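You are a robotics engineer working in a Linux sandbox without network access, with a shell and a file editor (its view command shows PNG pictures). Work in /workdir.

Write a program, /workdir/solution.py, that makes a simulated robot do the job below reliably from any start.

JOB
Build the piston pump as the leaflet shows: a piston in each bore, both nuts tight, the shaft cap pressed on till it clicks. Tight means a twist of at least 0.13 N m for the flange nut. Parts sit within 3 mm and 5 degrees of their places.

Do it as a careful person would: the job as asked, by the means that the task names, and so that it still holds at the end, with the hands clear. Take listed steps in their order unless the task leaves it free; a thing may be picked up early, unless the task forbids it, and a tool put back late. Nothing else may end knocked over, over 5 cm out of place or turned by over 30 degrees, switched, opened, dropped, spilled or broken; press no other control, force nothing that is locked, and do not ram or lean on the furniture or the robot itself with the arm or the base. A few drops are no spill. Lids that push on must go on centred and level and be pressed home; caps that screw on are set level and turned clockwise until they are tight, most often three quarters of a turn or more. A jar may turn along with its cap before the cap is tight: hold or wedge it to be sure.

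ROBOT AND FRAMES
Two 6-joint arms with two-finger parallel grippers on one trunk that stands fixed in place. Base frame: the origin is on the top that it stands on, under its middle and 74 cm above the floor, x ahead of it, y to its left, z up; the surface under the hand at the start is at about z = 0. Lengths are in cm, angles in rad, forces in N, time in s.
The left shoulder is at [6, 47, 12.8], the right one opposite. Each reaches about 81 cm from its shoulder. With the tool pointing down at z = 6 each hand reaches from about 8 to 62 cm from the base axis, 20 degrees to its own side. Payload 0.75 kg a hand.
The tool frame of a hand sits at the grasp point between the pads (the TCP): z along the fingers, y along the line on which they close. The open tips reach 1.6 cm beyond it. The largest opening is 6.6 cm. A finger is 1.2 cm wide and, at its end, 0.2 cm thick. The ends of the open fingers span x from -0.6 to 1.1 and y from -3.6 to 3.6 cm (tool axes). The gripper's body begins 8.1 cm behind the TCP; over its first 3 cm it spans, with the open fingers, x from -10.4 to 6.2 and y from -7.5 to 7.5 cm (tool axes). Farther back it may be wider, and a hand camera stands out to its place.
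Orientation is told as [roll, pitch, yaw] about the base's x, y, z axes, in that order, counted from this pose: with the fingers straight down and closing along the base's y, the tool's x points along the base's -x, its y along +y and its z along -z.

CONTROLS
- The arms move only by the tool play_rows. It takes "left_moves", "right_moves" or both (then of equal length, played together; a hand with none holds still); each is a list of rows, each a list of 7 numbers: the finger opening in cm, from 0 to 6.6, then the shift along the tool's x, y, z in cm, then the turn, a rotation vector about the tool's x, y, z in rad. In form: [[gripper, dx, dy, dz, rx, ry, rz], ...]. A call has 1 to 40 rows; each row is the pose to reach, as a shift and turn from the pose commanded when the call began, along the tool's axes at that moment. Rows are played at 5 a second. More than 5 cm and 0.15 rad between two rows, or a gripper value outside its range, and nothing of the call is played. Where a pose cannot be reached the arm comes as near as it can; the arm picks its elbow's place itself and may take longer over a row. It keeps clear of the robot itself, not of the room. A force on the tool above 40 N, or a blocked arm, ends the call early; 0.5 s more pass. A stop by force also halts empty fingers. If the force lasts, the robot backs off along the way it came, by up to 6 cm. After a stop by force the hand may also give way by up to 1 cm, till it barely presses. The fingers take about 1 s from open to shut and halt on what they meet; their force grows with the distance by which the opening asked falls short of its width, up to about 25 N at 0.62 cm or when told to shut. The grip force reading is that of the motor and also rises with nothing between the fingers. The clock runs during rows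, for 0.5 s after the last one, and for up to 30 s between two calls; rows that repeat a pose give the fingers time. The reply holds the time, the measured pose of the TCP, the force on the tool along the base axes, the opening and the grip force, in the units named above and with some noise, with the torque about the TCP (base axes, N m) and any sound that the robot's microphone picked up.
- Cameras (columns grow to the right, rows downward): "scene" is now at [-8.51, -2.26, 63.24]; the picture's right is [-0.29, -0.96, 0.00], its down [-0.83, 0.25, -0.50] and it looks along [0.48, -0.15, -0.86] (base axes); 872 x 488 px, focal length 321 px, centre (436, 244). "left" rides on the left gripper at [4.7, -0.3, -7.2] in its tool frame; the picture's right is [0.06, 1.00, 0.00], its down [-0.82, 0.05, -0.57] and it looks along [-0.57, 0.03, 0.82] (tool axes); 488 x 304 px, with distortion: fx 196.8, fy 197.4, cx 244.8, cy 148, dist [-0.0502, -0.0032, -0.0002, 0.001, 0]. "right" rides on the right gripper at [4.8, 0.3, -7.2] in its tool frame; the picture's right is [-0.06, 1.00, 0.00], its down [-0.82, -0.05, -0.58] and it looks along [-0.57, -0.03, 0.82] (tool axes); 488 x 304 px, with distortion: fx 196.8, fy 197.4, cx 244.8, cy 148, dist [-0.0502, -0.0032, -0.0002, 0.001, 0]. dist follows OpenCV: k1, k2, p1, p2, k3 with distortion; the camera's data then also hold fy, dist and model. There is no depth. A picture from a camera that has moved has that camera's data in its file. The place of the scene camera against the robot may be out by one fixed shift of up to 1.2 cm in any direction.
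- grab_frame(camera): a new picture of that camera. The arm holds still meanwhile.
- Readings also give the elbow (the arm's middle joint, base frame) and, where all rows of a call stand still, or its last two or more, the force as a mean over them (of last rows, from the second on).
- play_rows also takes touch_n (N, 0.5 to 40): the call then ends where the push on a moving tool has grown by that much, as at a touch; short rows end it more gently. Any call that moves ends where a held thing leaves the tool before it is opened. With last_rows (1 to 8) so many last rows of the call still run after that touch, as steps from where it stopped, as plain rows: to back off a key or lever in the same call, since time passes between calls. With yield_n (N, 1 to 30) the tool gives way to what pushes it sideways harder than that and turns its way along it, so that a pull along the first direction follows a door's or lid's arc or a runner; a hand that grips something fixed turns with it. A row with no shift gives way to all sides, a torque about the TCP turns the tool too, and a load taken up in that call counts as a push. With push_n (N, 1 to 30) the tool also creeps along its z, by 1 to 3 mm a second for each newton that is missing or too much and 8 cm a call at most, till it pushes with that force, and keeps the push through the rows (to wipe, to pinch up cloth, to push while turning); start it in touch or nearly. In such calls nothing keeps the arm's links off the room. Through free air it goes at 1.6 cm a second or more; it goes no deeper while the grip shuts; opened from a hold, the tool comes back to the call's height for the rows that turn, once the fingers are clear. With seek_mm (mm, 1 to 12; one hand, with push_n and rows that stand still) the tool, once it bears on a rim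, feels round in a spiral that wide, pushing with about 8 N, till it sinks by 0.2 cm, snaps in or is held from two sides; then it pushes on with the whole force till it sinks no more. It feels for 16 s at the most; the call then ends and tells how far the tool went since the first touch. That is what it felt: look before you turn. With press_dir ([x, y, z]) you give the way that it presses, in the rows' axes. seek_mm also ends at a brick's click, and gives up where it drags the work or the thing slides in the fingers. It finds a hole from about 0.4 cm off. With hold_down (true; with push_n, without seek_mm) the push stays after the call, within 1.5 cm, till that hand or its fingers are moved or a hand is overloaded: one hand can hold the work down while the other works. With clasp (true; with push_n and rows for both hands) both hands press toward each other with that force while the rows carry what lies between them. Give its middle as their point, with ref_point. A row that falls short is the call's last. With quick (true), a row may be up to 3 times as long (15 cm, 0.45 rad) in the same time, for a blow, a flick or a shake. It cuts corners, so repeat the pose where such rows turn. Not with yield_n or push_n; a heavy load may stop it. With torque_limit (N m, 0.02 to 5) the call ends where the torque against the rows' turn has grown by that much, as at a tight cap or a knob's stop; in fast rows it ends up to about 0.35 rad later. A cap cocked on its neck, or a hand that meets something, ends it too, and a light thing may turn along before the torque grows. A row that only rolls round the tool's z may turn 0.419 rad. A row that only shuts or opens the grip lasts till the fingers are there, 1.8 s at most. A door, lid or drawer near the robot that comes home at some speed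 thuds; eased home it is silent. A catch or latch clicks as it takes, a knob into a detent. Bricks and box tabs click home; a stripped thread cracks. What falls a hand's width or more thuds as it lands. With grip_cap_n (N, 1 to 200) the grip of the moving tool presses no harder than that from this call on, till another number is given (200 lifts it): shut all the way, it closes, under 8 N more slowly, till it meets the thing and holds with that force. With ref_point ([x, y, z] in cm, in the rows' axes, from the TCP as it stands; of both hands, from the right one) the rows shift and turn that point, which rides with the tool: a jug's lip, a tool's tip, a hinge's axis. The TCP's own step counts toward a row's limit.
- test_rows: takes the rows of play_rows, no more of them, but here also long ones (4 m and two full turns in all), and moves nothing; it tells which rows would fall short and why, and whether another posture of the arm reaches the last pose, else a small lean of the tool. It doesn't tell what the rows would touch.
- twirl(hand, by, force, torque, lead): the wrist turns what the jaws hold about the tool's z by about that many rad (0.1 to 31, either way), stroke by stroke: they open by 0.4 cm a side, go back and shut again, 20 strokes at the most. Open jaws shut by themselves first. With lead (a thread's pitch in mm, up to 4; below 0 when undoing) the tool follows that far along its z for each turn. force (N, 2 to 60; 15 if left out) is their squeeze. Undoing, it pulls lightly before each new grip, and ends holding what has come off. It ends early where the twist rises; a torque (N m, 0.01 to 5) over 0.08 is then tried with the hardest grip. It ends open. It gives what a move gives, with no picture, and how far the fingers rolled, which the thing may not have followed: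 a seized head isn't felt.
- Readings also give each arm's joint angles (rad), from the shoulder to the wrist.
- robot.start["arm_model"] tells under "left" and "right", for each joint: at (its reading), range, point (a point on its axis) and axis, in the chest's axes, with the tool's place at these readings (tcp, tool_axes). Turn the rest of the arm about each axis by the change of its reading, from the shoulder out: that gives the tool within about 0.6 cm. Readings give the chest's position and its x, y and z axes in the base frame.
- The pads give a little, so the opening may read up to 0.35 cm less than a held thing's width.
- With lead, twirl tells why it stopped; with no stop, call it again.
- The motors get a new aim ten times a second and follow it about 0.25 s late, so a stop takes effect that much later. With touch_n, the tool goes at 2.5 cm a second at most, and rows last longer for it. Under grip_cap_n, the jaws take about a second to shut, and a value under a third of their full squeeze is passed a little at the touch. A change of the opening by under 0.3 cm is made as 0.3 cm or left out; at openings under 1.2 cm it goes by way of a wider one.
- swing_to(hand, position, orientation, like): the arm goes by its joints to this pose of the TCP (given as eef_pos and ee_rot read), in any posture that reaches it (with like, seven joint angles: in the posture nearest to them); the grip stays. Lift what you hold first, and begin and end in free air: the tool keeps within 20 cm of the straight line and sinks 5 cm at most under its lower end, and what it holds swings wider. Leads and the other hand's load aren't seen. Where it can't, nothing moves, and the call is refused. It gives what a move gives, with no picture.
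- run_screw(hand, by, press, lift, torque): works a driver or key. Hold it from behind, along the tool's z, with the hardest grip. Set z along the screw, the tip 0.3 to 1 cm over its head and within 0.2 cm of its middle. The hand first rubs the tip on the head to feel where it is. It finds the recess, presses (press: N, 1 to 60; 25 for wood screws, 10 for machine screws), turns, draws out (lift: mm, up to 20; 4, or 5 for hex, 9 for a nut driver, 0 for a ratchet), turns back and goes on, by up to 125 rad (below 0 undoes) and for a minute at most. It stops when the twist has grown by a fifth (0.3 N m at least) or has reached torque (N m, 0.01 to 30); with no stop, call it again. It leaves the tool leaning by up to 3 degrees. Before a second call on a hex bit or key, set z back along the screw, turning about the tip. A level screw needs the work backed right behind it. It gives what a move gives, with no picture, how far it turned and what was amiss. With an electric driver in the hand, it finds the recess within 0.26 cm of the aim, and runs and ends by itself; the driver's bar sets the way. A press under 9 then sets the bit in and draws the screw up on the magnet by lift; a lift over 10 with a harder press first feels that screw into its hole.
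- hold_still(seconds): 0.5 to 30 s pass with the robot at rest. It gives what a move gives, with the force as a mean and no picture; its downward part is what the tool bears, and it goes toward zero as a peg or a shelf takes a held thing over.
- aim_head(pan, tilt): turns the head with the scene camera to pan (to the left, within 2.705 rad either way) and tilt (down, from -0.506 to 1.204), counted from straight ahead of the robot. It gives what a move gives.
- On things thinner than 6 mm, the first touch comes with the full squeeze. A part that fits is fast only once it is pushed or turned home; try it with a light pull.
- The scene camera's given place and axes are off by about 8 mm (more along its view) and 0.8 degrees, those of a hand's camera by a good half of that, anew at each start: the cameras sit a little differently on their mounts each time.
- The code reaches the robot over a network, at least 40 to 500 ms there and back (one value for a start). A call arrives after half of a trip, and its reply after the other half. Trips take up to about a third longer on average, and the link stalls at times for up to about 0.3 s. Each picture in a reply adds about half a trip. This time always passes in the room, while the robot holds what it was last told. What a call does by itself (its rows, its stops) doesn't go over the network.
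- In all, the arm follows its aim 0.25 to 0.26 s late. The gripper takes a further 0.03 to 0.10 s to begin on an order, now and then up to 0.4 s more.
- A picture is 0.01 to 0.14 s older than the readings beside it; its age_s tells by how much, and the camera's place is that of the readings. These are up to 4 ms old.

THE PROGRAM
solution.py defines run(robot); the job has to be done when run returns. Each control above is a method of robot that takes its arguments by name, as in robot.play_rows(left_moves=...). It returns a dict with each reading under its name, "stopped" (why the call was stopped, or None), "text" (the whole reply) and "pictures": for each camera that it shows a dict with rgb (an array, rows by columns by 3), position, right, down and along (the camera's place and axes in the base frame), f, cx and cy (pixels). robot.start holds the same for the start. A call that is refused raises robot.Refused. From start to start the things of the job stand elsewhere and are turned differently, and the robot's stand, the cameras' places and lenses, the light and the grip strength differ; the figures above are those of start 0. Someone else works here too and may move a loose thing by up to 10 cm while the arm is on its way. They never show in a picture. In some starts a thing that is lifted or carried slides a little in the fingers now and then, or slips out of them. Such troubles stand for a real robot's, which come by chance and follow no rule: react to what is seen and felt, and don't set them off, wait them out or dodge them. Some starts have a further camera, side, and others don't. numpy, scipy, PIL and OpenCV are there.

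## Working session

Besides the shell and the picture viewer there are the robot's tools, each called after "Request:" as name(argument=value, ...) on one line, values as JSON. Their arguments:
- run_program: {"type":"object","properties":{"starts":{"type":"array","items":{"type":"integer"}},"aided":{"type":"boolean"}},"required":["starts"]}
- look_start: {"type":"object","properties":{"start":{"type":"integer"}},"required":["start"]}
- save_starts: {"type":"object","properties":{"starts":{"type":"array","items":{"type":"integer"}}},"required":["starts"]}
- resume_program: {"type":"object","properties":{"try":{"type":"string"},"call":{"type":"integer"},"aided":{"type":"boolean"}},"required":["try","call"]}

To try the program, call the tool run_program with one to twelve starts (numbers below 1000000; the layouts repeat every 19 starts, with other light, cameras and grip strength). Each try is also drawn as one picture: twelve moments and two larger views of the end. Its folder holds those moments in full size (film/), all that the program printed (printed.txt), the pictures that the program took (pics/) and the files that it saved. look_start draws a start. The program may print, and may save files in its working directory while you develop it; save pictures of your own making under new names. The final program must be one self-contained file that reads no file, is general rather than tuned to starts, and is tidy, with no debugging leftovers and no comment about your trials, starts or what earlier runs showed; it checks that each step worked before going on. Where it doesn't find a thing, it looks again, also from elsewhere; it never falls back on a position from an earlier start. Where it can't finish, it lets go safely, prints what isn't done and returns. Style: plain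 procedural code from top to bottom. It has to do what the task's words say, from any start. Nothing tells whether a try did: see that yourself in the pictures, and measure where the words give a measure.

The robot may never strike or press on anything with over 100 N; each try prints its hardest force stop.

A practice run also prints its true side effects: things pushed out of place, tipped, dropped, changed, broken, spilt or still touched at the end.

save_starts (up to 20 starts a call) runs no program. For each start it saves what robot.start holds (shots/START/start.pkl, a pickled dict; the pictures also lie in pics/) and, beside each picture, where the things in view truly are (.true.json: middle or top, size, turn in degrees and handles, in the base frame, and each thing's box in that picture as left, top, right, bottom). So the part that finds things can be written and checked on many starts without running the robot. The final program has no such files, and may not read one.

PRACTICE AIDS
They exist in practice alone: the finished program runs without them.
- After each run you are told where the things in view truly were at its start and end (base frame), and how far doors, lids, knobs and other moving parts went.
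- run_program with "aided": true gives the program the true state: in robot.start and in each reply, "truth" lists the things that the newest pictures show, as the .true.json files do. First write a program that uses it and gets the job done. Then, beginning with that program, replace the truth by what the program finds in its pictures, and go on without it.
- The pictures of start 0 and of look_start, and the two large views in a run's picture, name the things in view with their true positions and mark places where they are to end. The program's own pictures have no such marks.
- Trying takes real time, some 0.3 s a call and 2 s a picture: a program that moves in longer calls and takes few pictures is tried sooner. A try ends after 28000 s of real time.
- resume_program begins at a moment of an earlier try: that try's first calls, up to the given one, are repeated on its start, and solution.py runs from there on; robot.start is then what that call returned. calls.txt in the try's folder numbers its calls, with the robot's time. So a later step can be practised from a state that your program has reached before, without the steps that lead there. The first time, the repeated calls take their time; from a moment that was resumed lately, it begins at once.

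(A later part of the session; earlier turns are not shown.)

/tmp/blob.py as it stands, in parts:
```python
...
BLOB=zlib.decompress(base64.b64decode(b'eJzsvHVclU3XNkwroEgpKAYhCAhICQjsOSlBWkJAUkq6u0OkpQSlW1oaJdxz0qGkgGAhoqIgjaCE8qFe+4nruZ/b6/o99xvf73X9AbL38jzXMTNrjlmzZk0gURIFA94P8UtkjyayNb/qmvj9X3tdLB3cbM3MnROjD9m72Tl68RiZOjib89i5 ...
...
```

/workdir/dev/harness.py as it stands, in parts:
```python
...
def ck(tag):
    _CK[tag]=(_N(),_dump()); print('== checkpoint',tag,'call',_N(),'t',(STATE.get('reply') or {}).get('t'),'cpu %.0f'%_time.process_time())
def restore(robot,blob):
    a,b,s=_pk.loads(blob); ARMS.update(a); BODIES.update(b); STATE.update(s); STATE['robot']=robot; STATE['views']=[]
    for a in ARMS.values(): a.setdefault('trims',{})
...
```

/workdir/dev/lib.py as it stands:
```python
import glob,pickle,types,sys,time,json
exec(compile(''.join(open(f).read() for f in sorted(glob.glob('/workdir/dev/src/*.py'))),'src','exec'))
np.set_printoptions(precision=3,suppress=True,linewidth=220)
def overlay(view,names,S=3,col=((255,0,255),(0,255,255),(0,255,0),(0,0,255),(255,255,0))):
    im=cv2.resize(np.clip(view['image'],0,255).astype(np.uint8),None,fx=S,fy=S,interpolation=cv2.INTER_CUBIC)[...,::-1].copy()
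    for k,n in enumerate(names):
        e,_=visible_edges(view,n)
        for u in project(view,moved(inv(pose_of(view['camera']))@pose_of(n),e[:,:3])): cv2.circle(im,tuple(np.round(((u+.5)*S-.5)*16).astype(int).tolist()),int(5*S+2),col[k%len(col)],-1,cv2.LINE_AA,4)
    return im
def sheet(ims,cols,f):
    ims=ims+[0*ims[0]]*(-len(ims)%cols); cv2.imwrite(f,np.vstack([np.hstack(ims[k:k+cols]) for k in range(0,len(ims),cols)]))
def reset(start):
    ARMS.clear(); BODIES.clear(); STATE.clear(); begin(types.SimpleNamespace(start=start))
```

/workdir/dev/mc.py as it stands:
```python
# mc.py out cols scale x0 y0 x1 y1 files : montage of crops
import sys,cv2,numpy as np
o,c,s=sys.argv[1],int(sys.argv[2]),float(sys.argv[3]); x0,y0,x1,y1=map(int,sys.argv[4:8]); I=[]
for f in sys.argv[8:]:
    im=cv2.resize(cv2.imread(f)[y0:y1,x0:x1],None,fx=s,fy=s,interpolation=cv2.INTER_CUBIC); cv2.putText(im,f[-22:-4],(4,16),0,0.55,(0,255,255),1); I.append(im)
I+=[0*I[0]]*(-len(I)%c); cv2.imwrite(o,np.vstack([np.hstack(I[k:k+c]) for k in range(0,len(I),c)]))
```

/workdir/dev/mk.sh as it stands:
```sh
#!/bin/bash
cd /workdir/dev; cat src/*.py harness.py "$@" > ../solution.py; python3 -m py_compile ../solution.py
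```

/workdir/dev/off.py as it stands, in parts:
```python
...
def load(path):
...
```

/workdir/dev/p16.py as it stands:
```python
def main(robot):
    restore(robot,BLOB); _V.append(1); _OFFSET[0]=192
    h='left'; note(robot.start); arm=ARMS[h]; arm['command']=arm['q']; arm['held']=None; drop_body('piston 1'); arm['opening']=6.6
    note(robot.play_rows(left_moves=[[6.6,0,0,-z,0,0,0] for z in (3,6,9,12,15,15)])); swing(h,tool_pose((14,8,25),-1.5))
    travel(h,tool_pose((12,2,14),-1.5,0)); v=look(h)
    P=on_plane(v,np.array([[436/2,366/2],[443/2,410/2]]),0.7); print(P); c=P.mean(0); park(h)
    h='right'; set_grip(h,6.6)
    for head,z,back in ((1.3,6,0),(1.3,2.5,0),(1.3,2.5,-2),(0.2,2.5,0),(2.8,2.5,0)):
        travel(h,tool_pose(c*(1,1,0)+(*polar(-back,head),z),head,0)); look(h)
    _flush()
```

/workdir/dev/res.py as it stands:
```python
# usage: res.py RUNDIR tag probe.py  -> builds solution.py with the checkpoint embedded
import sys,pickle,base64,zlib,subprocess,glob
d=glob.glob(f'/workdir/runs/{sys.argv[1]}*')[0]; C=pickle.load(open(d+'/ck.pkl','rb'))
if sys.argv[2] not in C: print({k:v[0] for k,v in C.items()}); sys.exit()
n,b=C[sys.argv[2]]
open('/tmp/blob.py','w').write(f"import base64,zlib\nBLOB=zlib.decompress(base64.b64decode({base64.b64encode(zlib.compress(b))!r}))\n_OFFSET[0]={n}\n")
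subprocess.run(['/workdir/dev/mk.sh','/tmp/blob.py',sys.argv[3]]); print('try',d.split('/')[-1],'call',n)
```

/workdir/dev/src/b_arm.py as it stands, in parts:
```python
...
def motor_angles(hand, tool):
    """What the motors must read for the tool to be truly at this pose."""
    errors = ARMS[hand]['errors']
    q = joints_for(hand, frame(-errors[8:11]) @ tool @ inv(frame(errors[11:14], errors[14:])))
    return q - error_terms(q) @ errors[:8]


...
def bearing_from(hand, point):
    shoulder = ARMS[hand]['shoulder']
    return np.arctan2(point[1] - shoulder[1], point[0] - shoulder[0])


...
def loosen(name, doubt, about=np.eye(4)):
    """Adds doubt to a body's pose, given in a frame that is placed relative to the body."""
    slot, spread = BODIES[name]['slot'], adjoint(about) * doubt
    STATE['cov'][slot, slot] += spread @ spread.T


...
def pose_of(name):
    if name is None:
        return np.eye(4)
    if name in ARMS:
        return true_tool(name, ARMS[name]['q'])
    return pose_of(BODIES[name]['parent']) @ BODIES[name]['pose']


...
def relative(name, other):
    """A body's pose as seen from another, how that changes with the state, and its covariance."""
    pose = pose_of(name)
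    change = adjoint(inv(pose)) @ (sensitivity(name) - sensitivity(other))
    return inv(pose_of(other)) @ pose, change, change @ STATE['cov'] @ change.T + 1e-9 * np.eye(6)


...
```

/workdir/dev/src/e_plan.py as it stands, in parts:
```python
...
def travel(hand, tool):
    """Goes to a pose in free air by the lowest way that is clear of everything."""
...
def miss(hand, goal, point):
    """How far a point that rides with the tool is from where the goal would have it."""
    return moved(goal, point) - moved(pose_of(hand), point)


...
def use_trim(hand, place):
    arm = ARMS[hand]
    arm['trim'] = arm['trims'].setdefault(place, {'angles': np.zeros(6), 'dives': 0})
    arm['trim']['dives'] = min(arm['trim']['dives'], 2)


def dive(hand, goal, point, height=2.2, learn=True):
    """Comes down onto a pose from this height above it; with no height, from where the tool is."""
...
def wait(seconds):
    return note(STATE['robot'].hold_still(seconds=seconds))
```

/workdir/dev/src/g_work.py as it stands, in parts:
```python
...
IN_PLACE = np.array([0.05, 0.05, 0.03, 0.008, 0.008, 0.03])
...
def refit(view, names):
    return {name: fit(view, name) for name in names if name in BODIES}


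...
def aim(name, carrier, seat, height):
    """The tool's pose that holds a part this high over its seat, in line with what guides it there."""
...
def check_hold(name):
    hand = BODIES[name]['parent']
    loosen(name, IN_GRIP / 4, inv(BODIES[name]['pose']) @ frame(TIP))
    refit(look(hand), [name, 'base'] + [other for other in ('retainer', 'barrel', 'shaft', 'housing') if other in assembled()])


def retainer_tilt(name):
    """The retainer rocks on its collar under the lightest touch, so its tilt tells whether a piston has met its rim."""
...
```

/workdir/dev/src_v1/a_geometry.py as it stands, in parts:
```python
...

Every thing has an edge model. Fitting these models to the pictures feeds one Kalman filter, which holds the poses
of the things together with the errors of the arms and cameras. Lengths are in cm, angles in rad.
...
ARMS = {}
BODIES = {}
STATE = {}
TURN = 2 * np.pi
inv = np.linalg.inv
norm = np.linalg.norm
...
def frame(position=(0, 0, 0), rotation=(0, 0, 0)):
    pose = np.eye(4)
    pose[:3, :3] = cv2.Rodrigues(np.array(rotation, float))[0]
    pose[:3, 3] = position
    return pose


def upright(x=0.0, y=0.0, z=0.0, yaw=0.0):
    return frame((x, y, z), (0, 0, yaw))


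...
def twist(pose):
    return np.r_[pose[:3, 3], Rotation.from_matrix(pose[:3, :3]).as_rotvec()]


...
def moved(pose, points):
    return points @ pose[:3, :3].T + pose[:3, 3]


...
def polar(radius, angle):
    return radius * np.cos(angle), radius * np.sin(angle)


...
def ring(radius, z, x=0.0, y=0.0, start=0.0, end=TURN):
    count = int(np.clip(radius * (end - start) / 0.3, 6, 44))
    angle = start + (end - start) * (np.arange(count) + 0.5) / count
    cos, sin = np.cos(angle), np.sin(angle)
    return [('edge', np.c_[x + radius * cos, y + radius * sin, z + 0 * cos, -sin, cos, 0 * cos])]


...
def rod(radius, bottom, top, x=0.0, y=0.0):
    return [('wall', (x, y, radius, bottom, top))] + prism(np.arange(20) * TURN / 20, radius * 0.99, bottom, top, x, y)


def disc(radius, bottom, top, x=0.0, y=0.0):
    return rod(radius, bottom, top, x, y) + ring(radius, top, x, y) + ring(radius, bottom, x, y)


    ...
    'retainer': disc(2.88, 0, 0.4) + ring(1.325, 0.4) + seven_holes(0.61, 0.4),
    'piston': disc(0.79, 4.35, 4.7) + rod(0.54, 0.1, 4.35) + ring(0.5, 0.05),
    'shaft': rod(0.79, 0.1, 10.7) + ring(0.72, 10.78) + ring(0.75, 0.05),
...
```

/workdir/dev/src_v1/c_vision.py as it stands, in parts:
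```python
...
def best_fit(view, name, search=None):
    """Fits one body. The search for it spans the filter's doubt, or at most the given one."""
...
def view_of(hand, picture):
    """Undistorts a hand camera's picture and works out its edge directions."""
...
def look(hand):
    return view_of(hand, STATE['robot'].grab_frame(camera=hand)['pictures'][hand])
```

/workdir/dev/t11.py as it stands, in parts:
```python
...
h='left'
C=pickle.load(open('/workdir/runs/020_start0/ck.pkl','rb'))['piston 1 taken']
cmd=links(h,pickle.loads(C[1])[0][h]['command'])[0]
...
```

View /tmp/a.png

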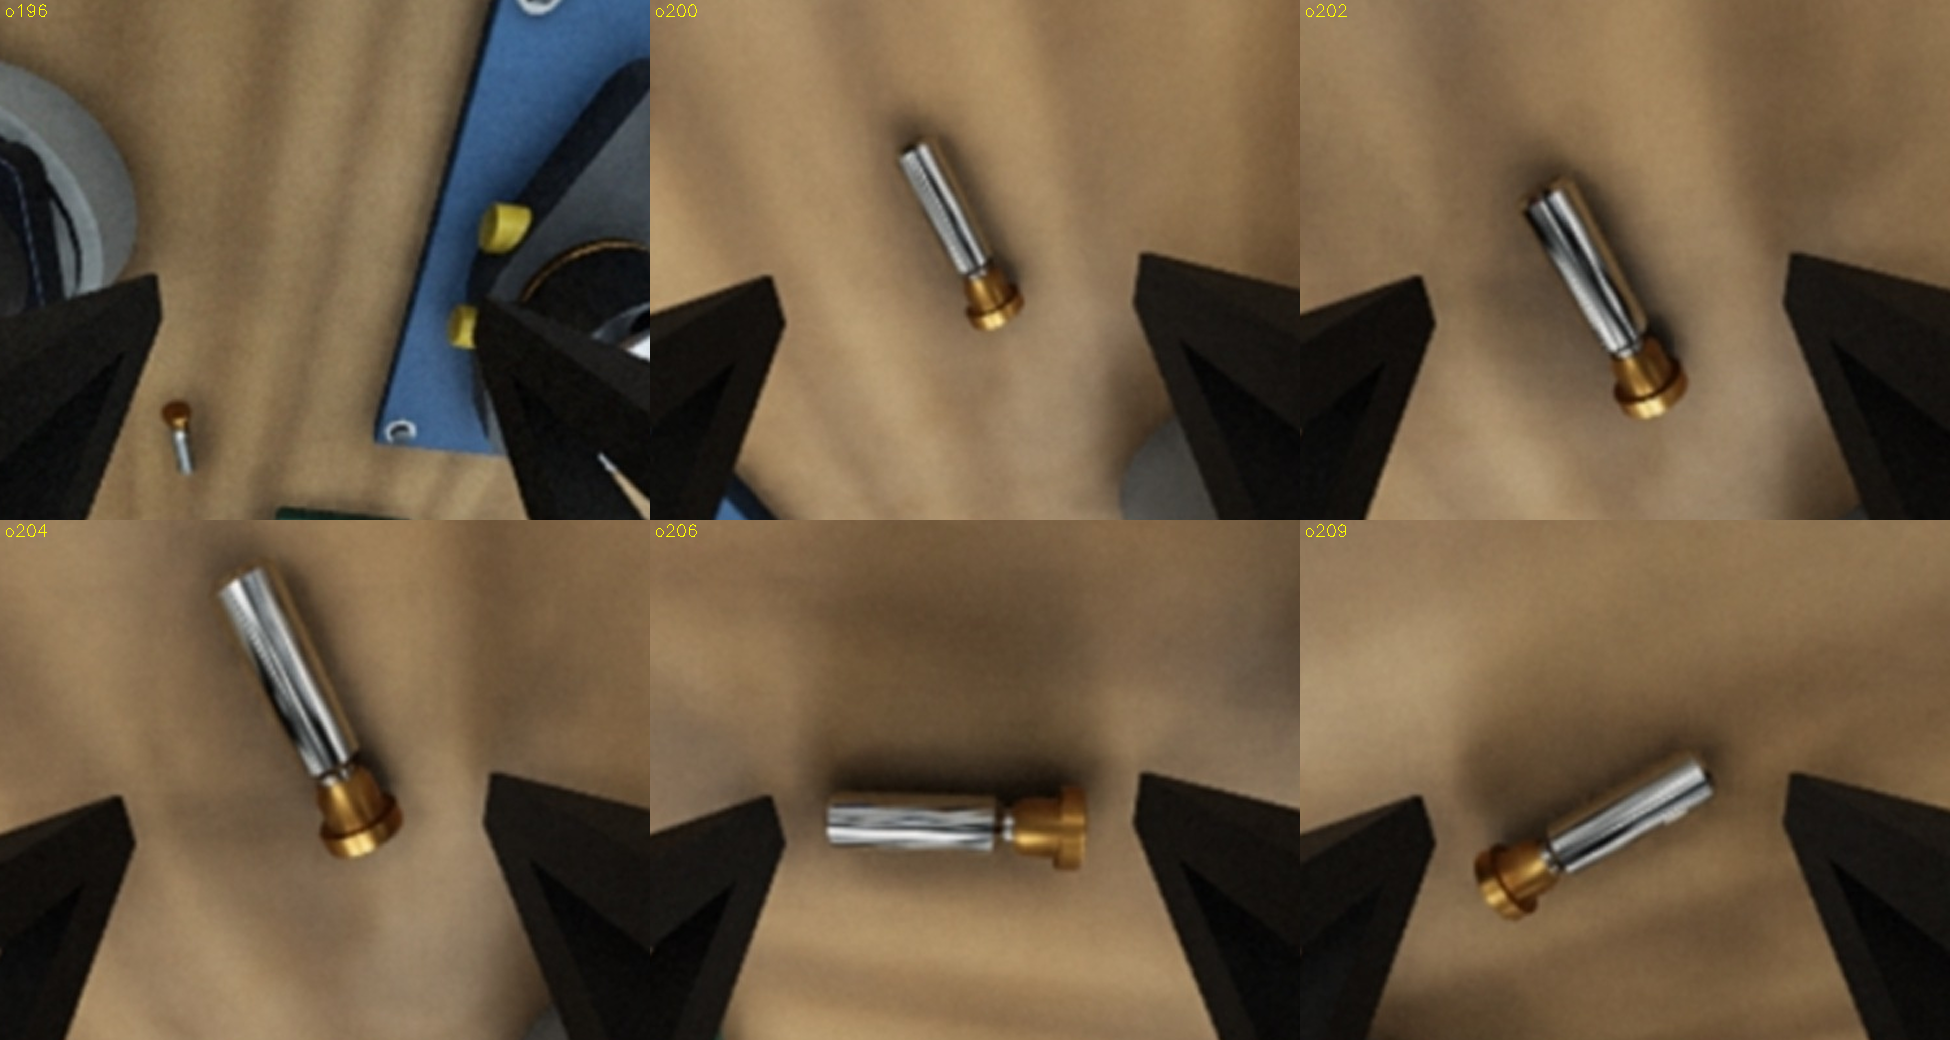

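```bash
cd /workdir/runs/032_start0; python3 ../../dev/mc.py /tmp/a.png 1 7 425 235 650 340 o206.jpg
```

```text
(no output)
```

View /tmp/a.png

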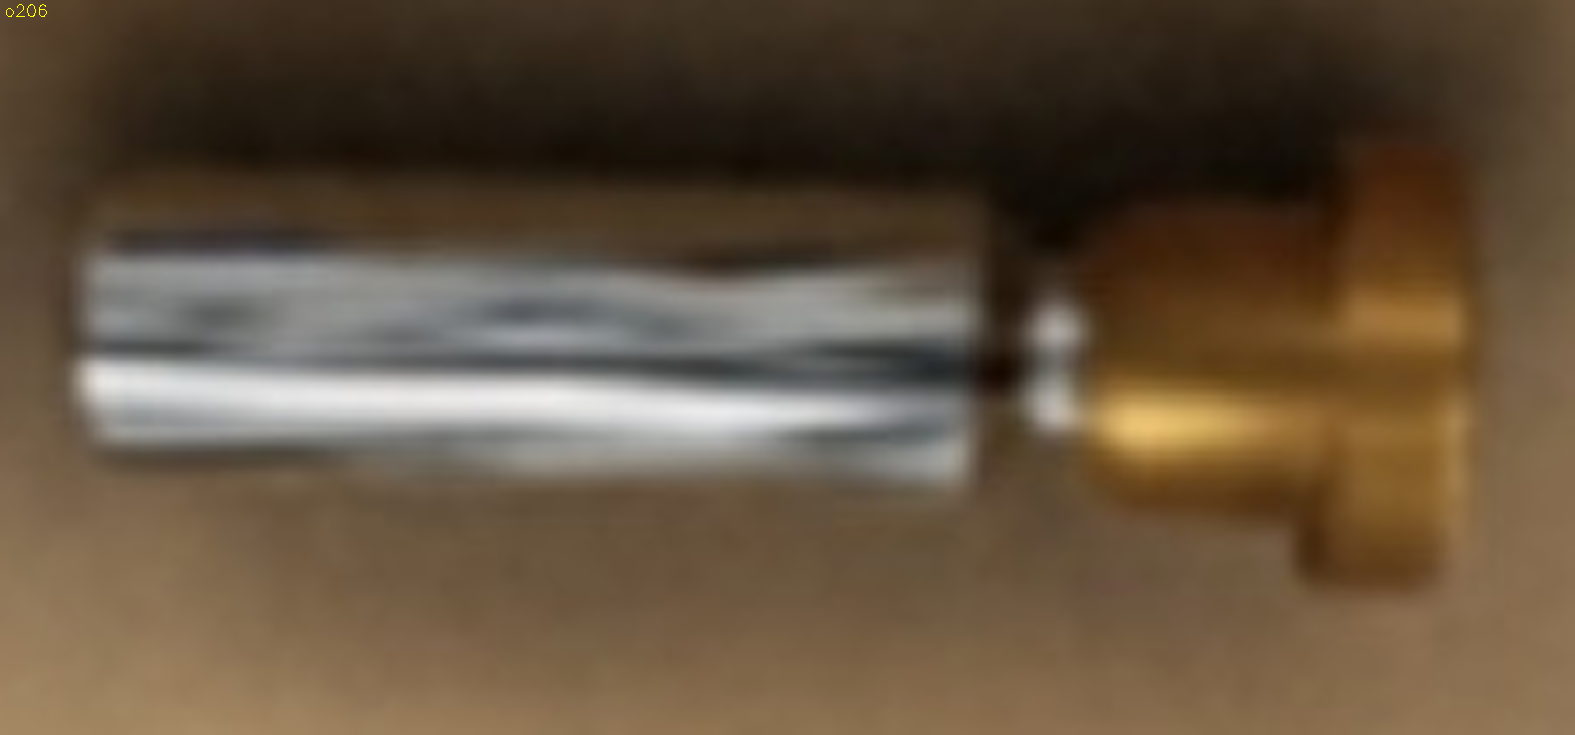

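```bash
cd /workdir/dev; python3 - <<'E'
import re
s=open('src/a_geometry.py').read()
s=s.replace("'piston': disc(0.79, 4.35, 4.7) + rod(0.54, 0.1, 4.35) + ring(0.5, 0.05),",
"'piston': disc(0.79, 4.27, 4.7) + rod(0.52, 3.5, 4.27) + ring(0.48, 3.45) + disc(0.545, 0.03, 3.04),")
open('src/a_geometry.py','w').write(s)
E
cat > t20.py <<'E'
from lib import *
L=pickle.load(open('../runs/028_start0/log.pkl','rb')); C=pickle.load(open('../runs/028_start0/ck.pkl','rb'))
a,b,s=pickle.loads(C['piston 1 taken'][1]); ARMS.update(a); BODIES.update(b); STATE.update(s)
name='piston 1'; ims=[]
h0=BODIES[name]['pose'].copy(); cov0=STATE['cov'].copy()
for n in (174,176,178,183,187,191,197,203,215):
    v=view_of('left',L[n-166][2]['pictures']['left'])
    BODIES[name]['pose']=h0.copy(); STATE['cov']=cov0.copy()
    head=inv(h0)@frame((h0@[0,0,4.48,1])[:3])
    loosen(name,(0.04,0.02,0.04,0.01,0.05,0.001),head)
    f=best_fit(v,name); P=BODIES['left camera']['pose']@f['pose']
    print(n,'%.2f'%f['merit'],'foot',P[:3,3],'head',(P@[0,0,4.7,1])[:3],'axis',P[:3,2],'sd foot',np.sqrt(np.diag(P[:3,:3]@f['cov'][:3,:3]@P[:3,:3].T)))
    BODIES[name]['pose']=P
    im=overlay(v,[name],8)[8*95:8*205,8*262:8*325].copy(); cv2.putText(im,str(n),(8,30),0,1,(0,0,255),2); ims.append(cv2.resize(im,None,fx=.75,fy=.75))
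sheet(ims[:5]+ims[5:],5,'/tmp/a.png')
E
python3 t20.py
```

```text
174 0.58 foot [0.216 0.092 5.314] head [ 0.214 -0.004  0.615] axis [-0.   -0.02 -1.  ] sd foot [0.019 0.008 0.036]
176 0.64 foot [0.169 0.091 5.261] head [ 0.254 -0.01   0.563] axis [ 0.018 -0.021 -1.   ] sd foot [0.024 0.009 0.032]
178 0.57 foot [0.654 0.122 5.231] head [ 0.295 -0.033  0.547] axis [-0.076 -0.033 -0.997] sd foot [0.017 0.008 0.033]
183 0.55 foot [0.289 0.113 5.328] head [ 0.199 -0.004  0.631] axis [-0.019 -0.025 -1.   ] sd foot [0.018 0.009 0.036]
187 0.61 foot [0.216 0.084 5.283] head [0.23  0.005 0.584] axis [ 0.003 -0.017 -1.   ] sd foot [0.017 0.009 0.033]
191 0.54 foot [0.127 0.102 5.292] head [ 0.255 -0.008  0.595] axis [ 0.027 -0.023 -0.999] sd foot [0.032 0.009 0.041]
197 0.60 foot [0.196 0.061 5.312] head [ 0.225 -0.004  0.613] axis [ 0.006 -0.014 -1.   ] sd foot [0.018 0.009 0.034]
203 0.62 foot [0.208 0.073 5.245] head [ 0.292 -0.032  0.547] axis [ 0.018 -0.022 -1.   ] sd foot [0.018 0.009 0.035]
215 0.65 foot [0.512 0.139 5.28 ] head [0.187 0.008 0.593] axis [-0.069 -0.028 -0.997] sd foot [0.046 0.012 0.032]
```

View /tmp/a.png

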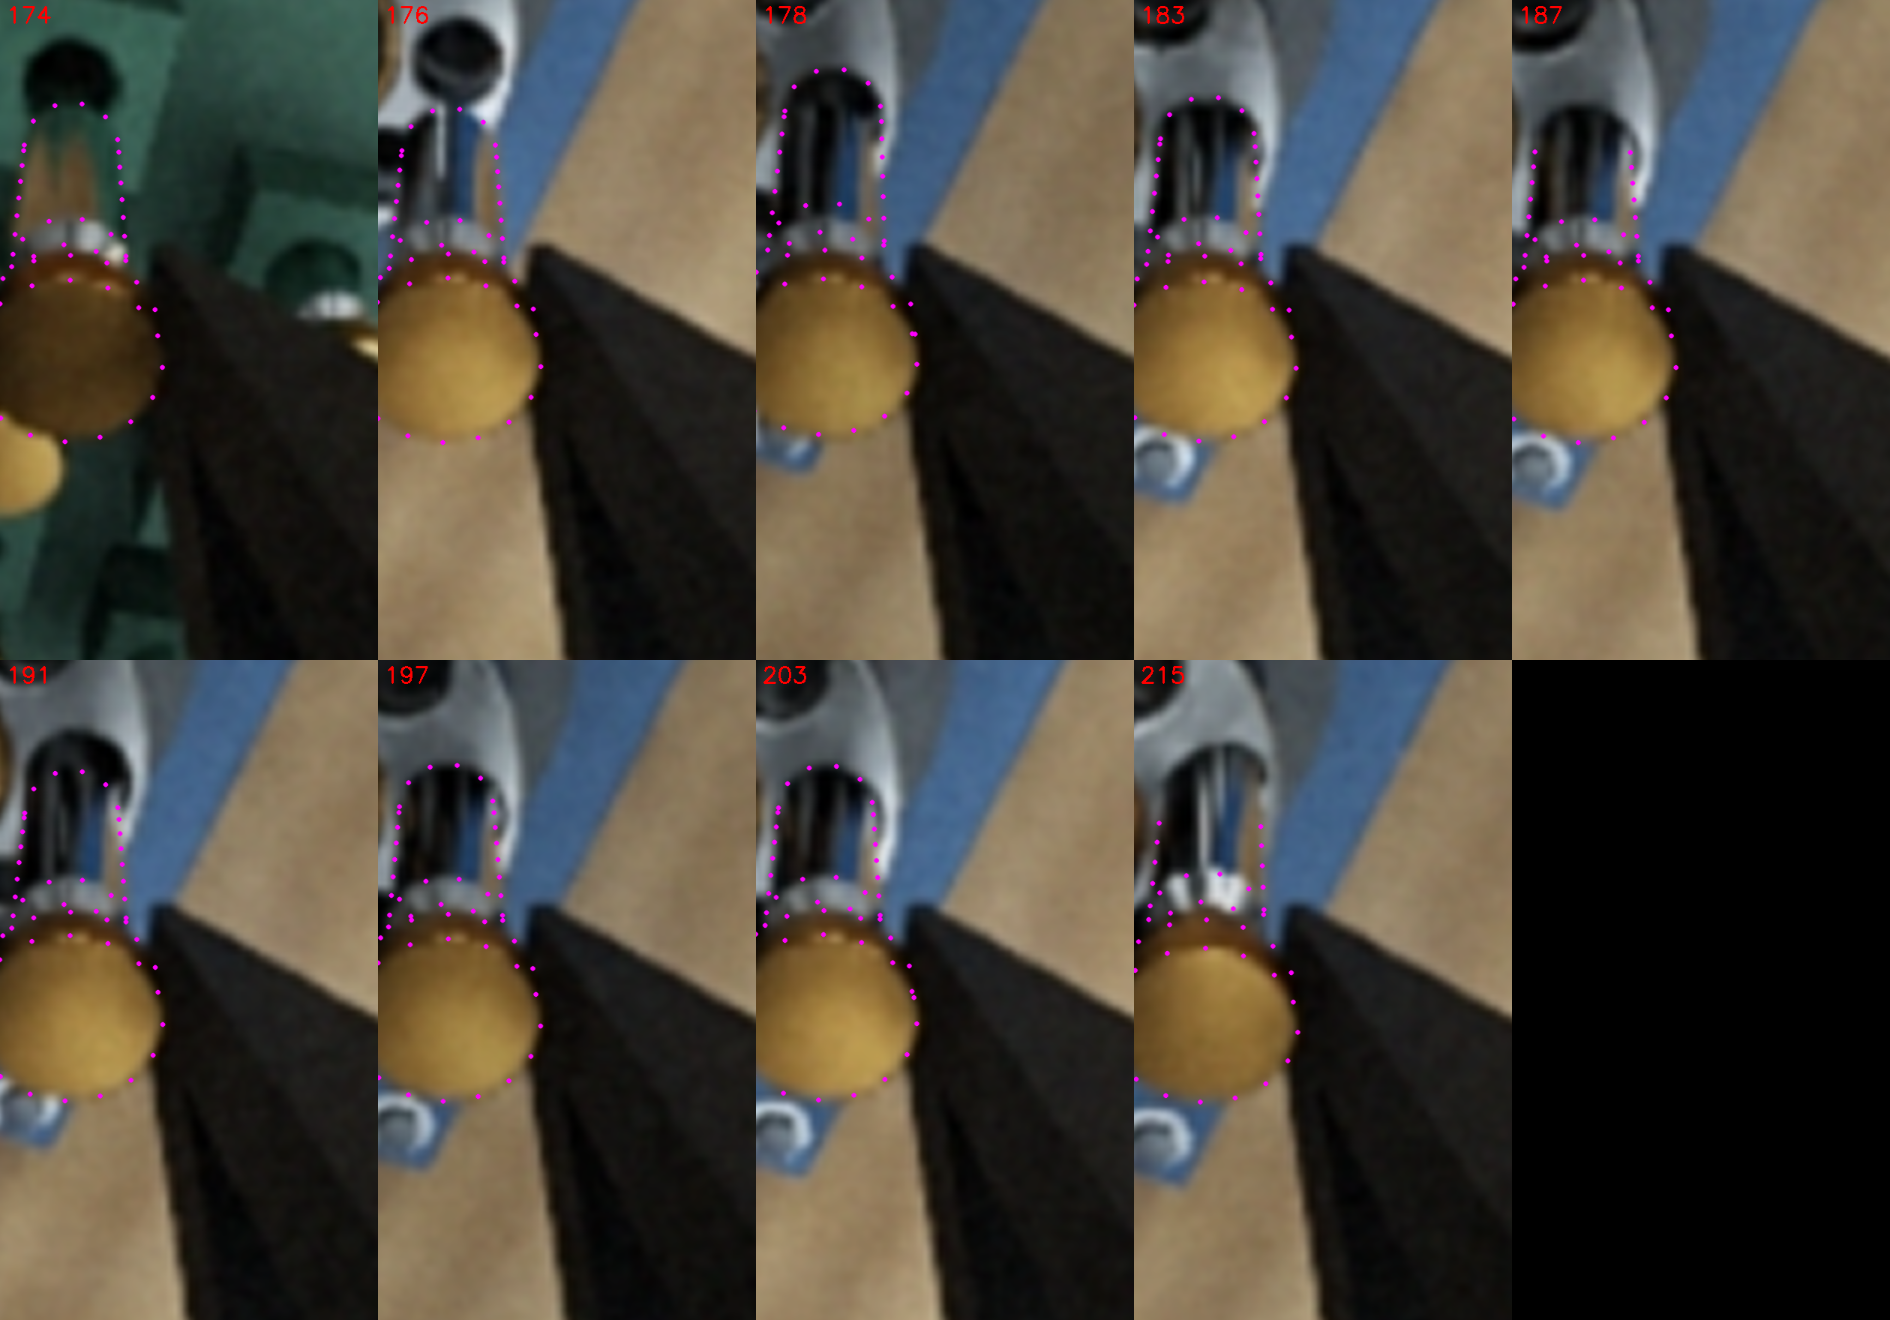

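```bash
cd /workdir; ls runs | tail -3; grep -n "'piston':" dev/src/a_geometry.py; python3 - <<'E'
import pickle,numpy as np
np.set_printoptions(precision=3,suppress=True)
a,b,s=pickle.loads(pickle.load(open('/workdir/runs/028_start0/ck.pkl','rb'))['piston 1 taken'][1])
print(b['piston 1']['pose'])
E
grep -E "OFFSET|RESULT|creep|tilt merit|fit retainer" runs/027_start0/printed.txt | cut -c1-150 | sed -n 1,200p | awk '/OFFSET/{print} /RESULT/{print last2; print last; print} {last2=last; last=$0}'
```

```text
030_start0
031_start0
032_start0
164:    'piston': disc(0.79, 4.27, 4.7) + rod(0.52, 3.5, 4.27) + ring(0.48, 3.45) + disc(0.545, 0.03, 3.04),
[[-0.989 -0.148  0.009  0.263]
 [-0.148  0.989 -0.018  0.085]
 [-0.006 -0.02  -1.     5.25 ]
 [ 0.     0.     0.     1.   ]]
OFFSET tool (0, 0) pump radial/tang [0. 0.] top 4.43 ret [-0.041  0.02   4.978  0.007 -0.006 -2.698]
    fit retainer     0.84/0.94 [-0.005  0.01  -0.004 -0.01   0.006  0.005]
     tilt merit 0.84 [ 0.008  0.    -0.     0.011 -0.002  0.005]
RESULT (0, 0) in
OFFSET tool (0.06, 0) pump radial/tang [-0.059 -0.009] top 4.43 ret [-0.012  0.071  4.983  0.007 -0.004 -2.595]
    fit retainer     0.84/0.93 [ 0.001 -0.008 -0.017 -0.003  0.015  0.01 ]
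     tilt merit 0.84 [-0.004  0.022  0.002  0.009 -0.013  0.01 ]
RESULT (0.06, 0) in
OFFSET tool (-0.06, 0) pump radial/tang [0.059 0.009] top 4.43 ret [-0.061  0.116  4.982  0.009 -0.003 -2.571]
    fit retainer     0.84/0.95 [ 0.02  -0.008  0.002 -0.012  0.     0.002]
     tilt merit 0.84 [-0.022  0.004 -0.005  0.011  0.004  0.002]
RESULT (-0.06, 0) in
OFFSET tool (0, 0.06) pump radial/tang [-0.009  0.059] top 4.43 ret [-0.04   0.135  4.984  0.009 -0.002 -2.513]
    fit retainer     0.87/0.94 [ 0.007 -0.025  0.012 -0.007 -0.001  0.006]
     tilt merit 0.87 [-0.016  0.029  0.007  0.006  0.003  0.006]
RESULT (0, 0.06) in
OFFSET tool (0, -0.06) pump radial/tang [ 0.009 -0.059] top 4.43 ret [-0.034  0.144  4.983  0.01  -0.001 -2.464]
    fit retainer     0.85/0.93 [ 0.016  0.012 -0.016 -0.004  0.004  0.001]
     tilt merit 0.85 [-0.009 -0.016 -0.013  0.005 -0.002  0.001]
RESULT (0, -0.06) in
OFFSET tool (0.11, 0) pump radial/tang [-0.109 -0.016] top 4.43 ret [-0.035  0.146  4.981  0.01  -0.001 -2.463]
    fit retainer     0.86/0.92 [ 0.037  0.009  0.002 -0.002 -0.002  0.009]
     tilt merit 0.86 [-0.03  -0.011 -0.003  0.001  0.003  0.009]
RESULT (0.11, 0) in
OFFSET tool (-0.11, 0) pump radial/tang [0.109 0.016] top 4.43 ret [-0.071  0.124  4.981  0.011 -0.    -2.431]
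    fit retainer     0.84/0.94 [-0.023 -0.01   0.007 -0.003 -0.004  0.004]
     tilt merit 0.84 [ 0.017  0.025 -0.001  0.001  0.005  0.004]
RESULT (-0.11, 0) in
OFFSET tool (0, 0.11) pump radial/tang [-0.016  0.109] top 4.43 ret [-0.063  0.136  4.981  0.012  0.    -2.413]
    fit retainer     0.85/0.93 [ 0.006  0.009  0.019  0.004 -0.008 -0.002]
     tilt merit 0.85 [-0.003 -0.014  0.011 -0.007  0.006 -0.002]
RESULT (0, 0.11) in
OFFSET tool (0, -0.11) pump radial/tang [ 0.016 -0.109] top 4.43 ret [-0.059  0.127  4.982  0.013  0.    -2.385]
```

```bash
cd /workdir/dev; cat > p17.py <<'E'
def main(robot):
    restore(robot,BLOB)
    name='piston 1'; h='left'; arm=ARMS[h]; seat=upright(2.1,0,0.95); arm['trims']={}
    foot=BODIES[name]['pose'][:3,3]
    # spin: closing axis radial
    best=min((abs(motor_angles(h,aim(name,'barrel',seat@upright(yaw=y),5))[5])+50*abs((inv(pose_of('barrel'))@aim(name,'barrel',seat@upright(yaw=y),5))[0,0]),y) for y in np.arange(0,TURN,0.02))
    seat=seat@upright(yaw=best[1]); print(best)
    travel(h,aim(name,'barrel',seat,7.35)); check_hold(name); use_trim(h,'piston')
    for z in (1.2,0.7): dive(h,aim(name,'barrel',seat,4.35+z),foot)
    import builtins
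    for off in (0.3,0.2,0.14,0.09,0.0,-0.14):
        dive(h,aim(name,'barrel',seat,4.35+0.7),foot); loosen('retainer',IN_PLACE*(1,1,0,0.3,0.3,1.5)); refit(look(h),['base','retainer'])
        top=(pose_of('retainer')-pose_of('barrel')@seat)[2,3]+0.4
        g=aim(name,'barrel',seat,top); hole=moved(g,foot); rad=(hole-pose_of('retainer')[:3,3])*(1,1,0); rad/=norm(rad); tan=np.cross((0,0,1),rad)
        print('OFFSET',off,'top %.2f'%top,'ret',twist(relative('retainer','barrel')[0]))
        outward=np.array([*polar(0.2,bearing_from(h,hole)),1]); goal=frame(off*rad+0.05*outward+0.2*outward*(1,1,0))@g
        for _ in range(5):
            dive(h,goal,foot)
            if norm(miss(h,goal,foot)[:2])<0.035: break
        for k in range(14):
            g_print=builtins.print; builtins.print=lambda *a,**k:None
            t=retainer_tilt(name); builtins.print=g_print
            d=moved(pose_of(h),foot)-hole; print('   rad %.2f tan %.2f z %.2f tilt %.3f'%(10*d@rad,10*d@tan,10*d[2],t))
            if t>0.09 or d[2]<-0.42: break
            wait(0.5+0.4*k)
    dive(h,aim(name,'barrel',seat,4.35+0.9),foot); check_hold(name)
E
python3 res.py 028 'piston 1 taken' p17.py
```

```text
try 028_start0 call 174
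```

Request:
resume_program(try="028_start0", call=174)

```text
start 0: the program ran to its end; ended at 435 s after 107 calls; force stops 0; side effects: pump piston is still touched; pump piston does not stay where it was left; picture: runs/033_start0/film.png
truly, at the start (base frame, cm): valve plate middle [43.1, 32.2, 2.7], turned -99.0 degrees; cylinder barrel middle [9.4, -13.6, 2.5], turned -91.0 degrees; guide collar middle [19.4, -20.8, 1.9], turned -91.0 degrees; retainer plate middle [41.8, 23.8, 2.6], turned -99.0 degrees; piston middle [5.6, 26.7, 3.6], turned -106.0 degrees; piston middle [4.5, 22.9, 3.6], turned -106.0 degrees; piston middle [3.4, 19.0, 3.6], turned -106.0 degrees; piston middle [2.3, 15.2, 3.6], turned -106.0 degrees; piston middle [8.9, 23.7, 3.6], turned -106.0 degrees; piston middle [7.8, 19.9, 3.6], turned -106.0 degrees; piston middle [6.7, 16.0, 3.6], turned -106.0 degrees; drive shaft middle [19.2, -31.8, 6.6], turned -91.0 degrees; thrust plate middle [40.5, 15.4, 2.7], turned -99.0 degrees; shaft bearing middle [19.1, -26.3, 1.8], turned -91.0 degrees; pump housing middle [31.3, -31.8, 4.9], turned -99.0 degrees; flange nut middle [14.6, -20.7, 1.9], turned -91.0 degrees
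truly, at the end (base frame, cm): valve plate middle [23.5, 0.0, 4.3], turned -88.0 degrees; cylinder barrel middle [23.5, 0.0, 7.1], turned -89.0 degrees; guide collar middle [23.4, 0.0, 9.3], turned -88.0 degrees; retainer plate middle [23.7, 0.9, 11.0], turned -140.0 degrees; piston middle [25.4, -0.2, 13.0], turned -86.0 degrees; piston middle [4.5, 22.9, 3.6], turned -106.0 degrees; piston middle [3.4, 19.0, 3.6], turned -106.0 degrees; piston middle [2.3, 15.2, 3.6], turned -106.0 degrees; piston middle [8.9, 23.7, 3.6], turned -106.0 degrees; piston middle [7.8, 19.9, 3.6], turned -106.0 degrees; piston middle [6.7, 16.0, 3.6], turned -106.0 degrees; drive shaft middle [19.2, -31.8, 6.6], turned -91.0 degrees; thrust plate middle [40.5, 15.4, 2.7], turned -99.0 degrees; shaft bearing middle [19.1, -26.3, 1.8], turned -91.0 degrees; pump housing middle [31.3, -31.8, 4.9], turned -99.0 degrees; flange nut middle [14.6, -20.7, 1.9], turned -91.0 degrees
(np.float64(0.3474422869620171), np.float64(4.5600000000000005))
OFFSET 0.3 top 4.40 ret [-0.03   0.035  4.956 -0.008 -0.018 -2.695]
   rad 3.30 tan -0.40 z -1.15 tilt 0.038
   rad 3.43 tan -0.02 z -2.02 tilt 0.083
   rad 3.34 tan 0.18 z -2.77 tilt 0.141
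OFFSET 0.2 top 4.41 ret [-0.013  0.037  4.961 -0.012 -0.02  -2.665]
   rad 2.02 tan -0.54 z -0.87 tilt 0.007
   rad 2.14 tan -0.30 z -1.43 tilt 0.009
   rad 1.85 tan -0.04 z -1.98 tilt 0.044
   rad 1.97 tan 0.17 z -2.63 tilt 0.067
   rad 1.95 tan 0.31 z -3.17 tilt 0.078
   rad 2.12 tan 0.34 z -3.50 tilt 0.105
OFFSET 0.14 top 4.41 ret [ 0.047  0.085  4.959 -0.016 -0.019 -2.559]
   rad 1.01 tan -0.45 z 0.15 tilt 0.007
   rad 0.86 tan -0.11 z -0.84 tilt 0.005
   rad 1.20 tan 0.14 z -1.59 tilt 0.001
   rad 1.03 tan 0.40 z -2.35 tilt 0.028
   rad 0.90 tan 0.43 z -2.91 tilt 0.058
   rad 0.87 tan 0.41 z -3.34 tilt 0.094
OFFSET 0.09 top 4.41 ret [ 0.037  0.047  4.958 -0.02  -0.019 -2.435]
   rad 0.91 tan -0.44 z -1.19 tilt 0.012
   rad 0.88 tan -0.55 z -2.05 tilt 0.007
   rad 0.95 tan -0.31 z -2.60 tilt 0.037
   rad 1.20 tan -0.08 z -3.14 tilt 0.085
   rad 1.27 tan 0.11 z -3.58 tilt 0.127
OFFSET 0.0 top 4.40 ret [ 0.2    0.436  4.949 -0.024 -0.022 -2.385]
   rad -0.20 tan -0.53 z -0.25 tilt 0.010
   rad -0.12 tan -0.39 z -1.01 tilt 0.028
   rad -0.23 tan 0.13 z -1.70 tilt 0.010
   rad -0.29 tan 0.37 z -2.34 tilt 0.025
   rad -0.37 tan 0.49 z -2.89 tilt 0.036
   rad -0.18 tan 0.59 z -3.43 tilt 0.052
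   rad 0.01 tan 0.70 z -3.65 tilt 0.051
   rad 0.21 tan 0.83 z -3.96 tilt 0.071
   rad 0.21 tan 0.87 z -4.37 tilt 0.070
OFFSET -0.14 top 4.39 ret [ 0.178  0.568  4.943 -0.027 -0.028 -2.446]
   rad -1.01 tan -0.40 z -0.06 tilt -0.039
   rad -0.75 tan -0.15 z -0.70 tilt -0.021
   rad -0.70 tan 0.14 z -1.15 tilt 0.056
   rad -0.80 tan 0.30 z -1.57 tilt 0.009
   rad -0.72 tan 0.72 z -2.52 tilt 0.064
   rad -0.39 tan 0.98 z -2.96 tilt 1.000
```

```bash
cd /workdir/runs; cat 033_start0/printed.txt | cut -c1-120
```

```text
(np.float64(0.3474422869620171), np.float64(4.5600000000000005))
OFFSET 0.3 top 4.40 ret [-0.03   0.035  4.956 -0.008 -0.018 -2.695]
   rad 3.30 tan -0.40 z -1.15 tilt 0.038
   rad 3.43 tan -0.02 z -2.02 tilt 0.083
   rad 3.34 tan 0.18 z -2.77 tilt 0.141
OFFSET 0.2 top 4.41 ret [-0.013  0.037  4.961 -0.012 -0.02  -2.665]
   rad 2.02 tan -0.54 z -0.87 tilt 0.007
   rad 2.14 tan -0.30 z -1.43 tilt 0.009
   rad 1.85 tan -0.04 z -1.98 tilt 0.044
   rad 1.97 tan 0.17 z -2.63 tilt 0.067
   rad 1.95 tan 0.31 z -3.17 tilt 0.078
   rad 2.12 tan 0.34 z -3.50 tilt 0.105
OFFSET 0.14 top 4.41 ret [ 0.047  0.085  4.959 -0.016 -0.019 -2.559]
   rad 1.01 tan -0.45 z 0.15 tilt 0.007
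   rad 0.86 tan -0.11 z -0.84 tilt 0.005
   rad 1.20 tan 0.14 z -1.59 tilt 0.001
   rad 1.03 tan 0.40 z -2.35 tilt 0.028
   rad 0.90 tan 0.43 z -2.91 tilt 0.058
   rad 0.87 tan 0.41 z -3.34 tilt 0.094
OFFSET 0.09 top 4.41 ret [ 0.037  0.047  4.958 -0.02  -0.019 -2.435]
   rad 0.91 tan -0.44 z -1.19 tilt 0.012
   rad 0.88 tan -0.55 z -2.05 tilt 0.007
   rad 0.95 tan -0.31 z -2.60 tilt 0.037
   rad 1.20 tan -0.08 z -3.14 tilt 0.085
   rad 1.27 tan 0.11 z -3.58 tilt 0.127
OFFSET 0.0 top 4.40 ret [ 0.2    0.436  4.949 -0.024 -0.022 -2.385]
   rad -0.20 tan -0.53 z -0.25 tilt 0.010
   rad -0.12 tan -0.39 z -1.01 tilt 0.028
   rad -0.23 tan 0.13 z -1.70 tilt 0.010
   rad -0.29 tan 0.37 z -2.34 tilt 0.025
   rad -0.37 tan 0.49 z -2.89 tilt 0.036
   rad -0.18 tan 0.59 z -3.43 tilt 0.052
   rad 0.01 tan 0.70 z -3.65 tilt 0.051
   rad 0.21 tan 0.83 z -3.96 tilt 0.071
   rad 0.21 tan 0.87 z -4.37 tilt 0.070
OFFSET -0.14 top 4.39 ret [ 0.178  0.568  4.943 -0.027 -0.028 -2.446]
   rad -1.01 tan -0.40 z -0.06 tilt -0.039
   rad -0.75 tan -0.15 z -0.70 tilt -0.021
   rad -0.70 tan 0.14 z -1.15 tilt 0.056
   rad -0.80 tan 0.30 z -1.57 tilt 0.009
   rad -0.72 tan 0.72 z -2.52 tilt 0.064
   rad -0.39 tan 0.98 z -2.96 tilt 1.000
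```

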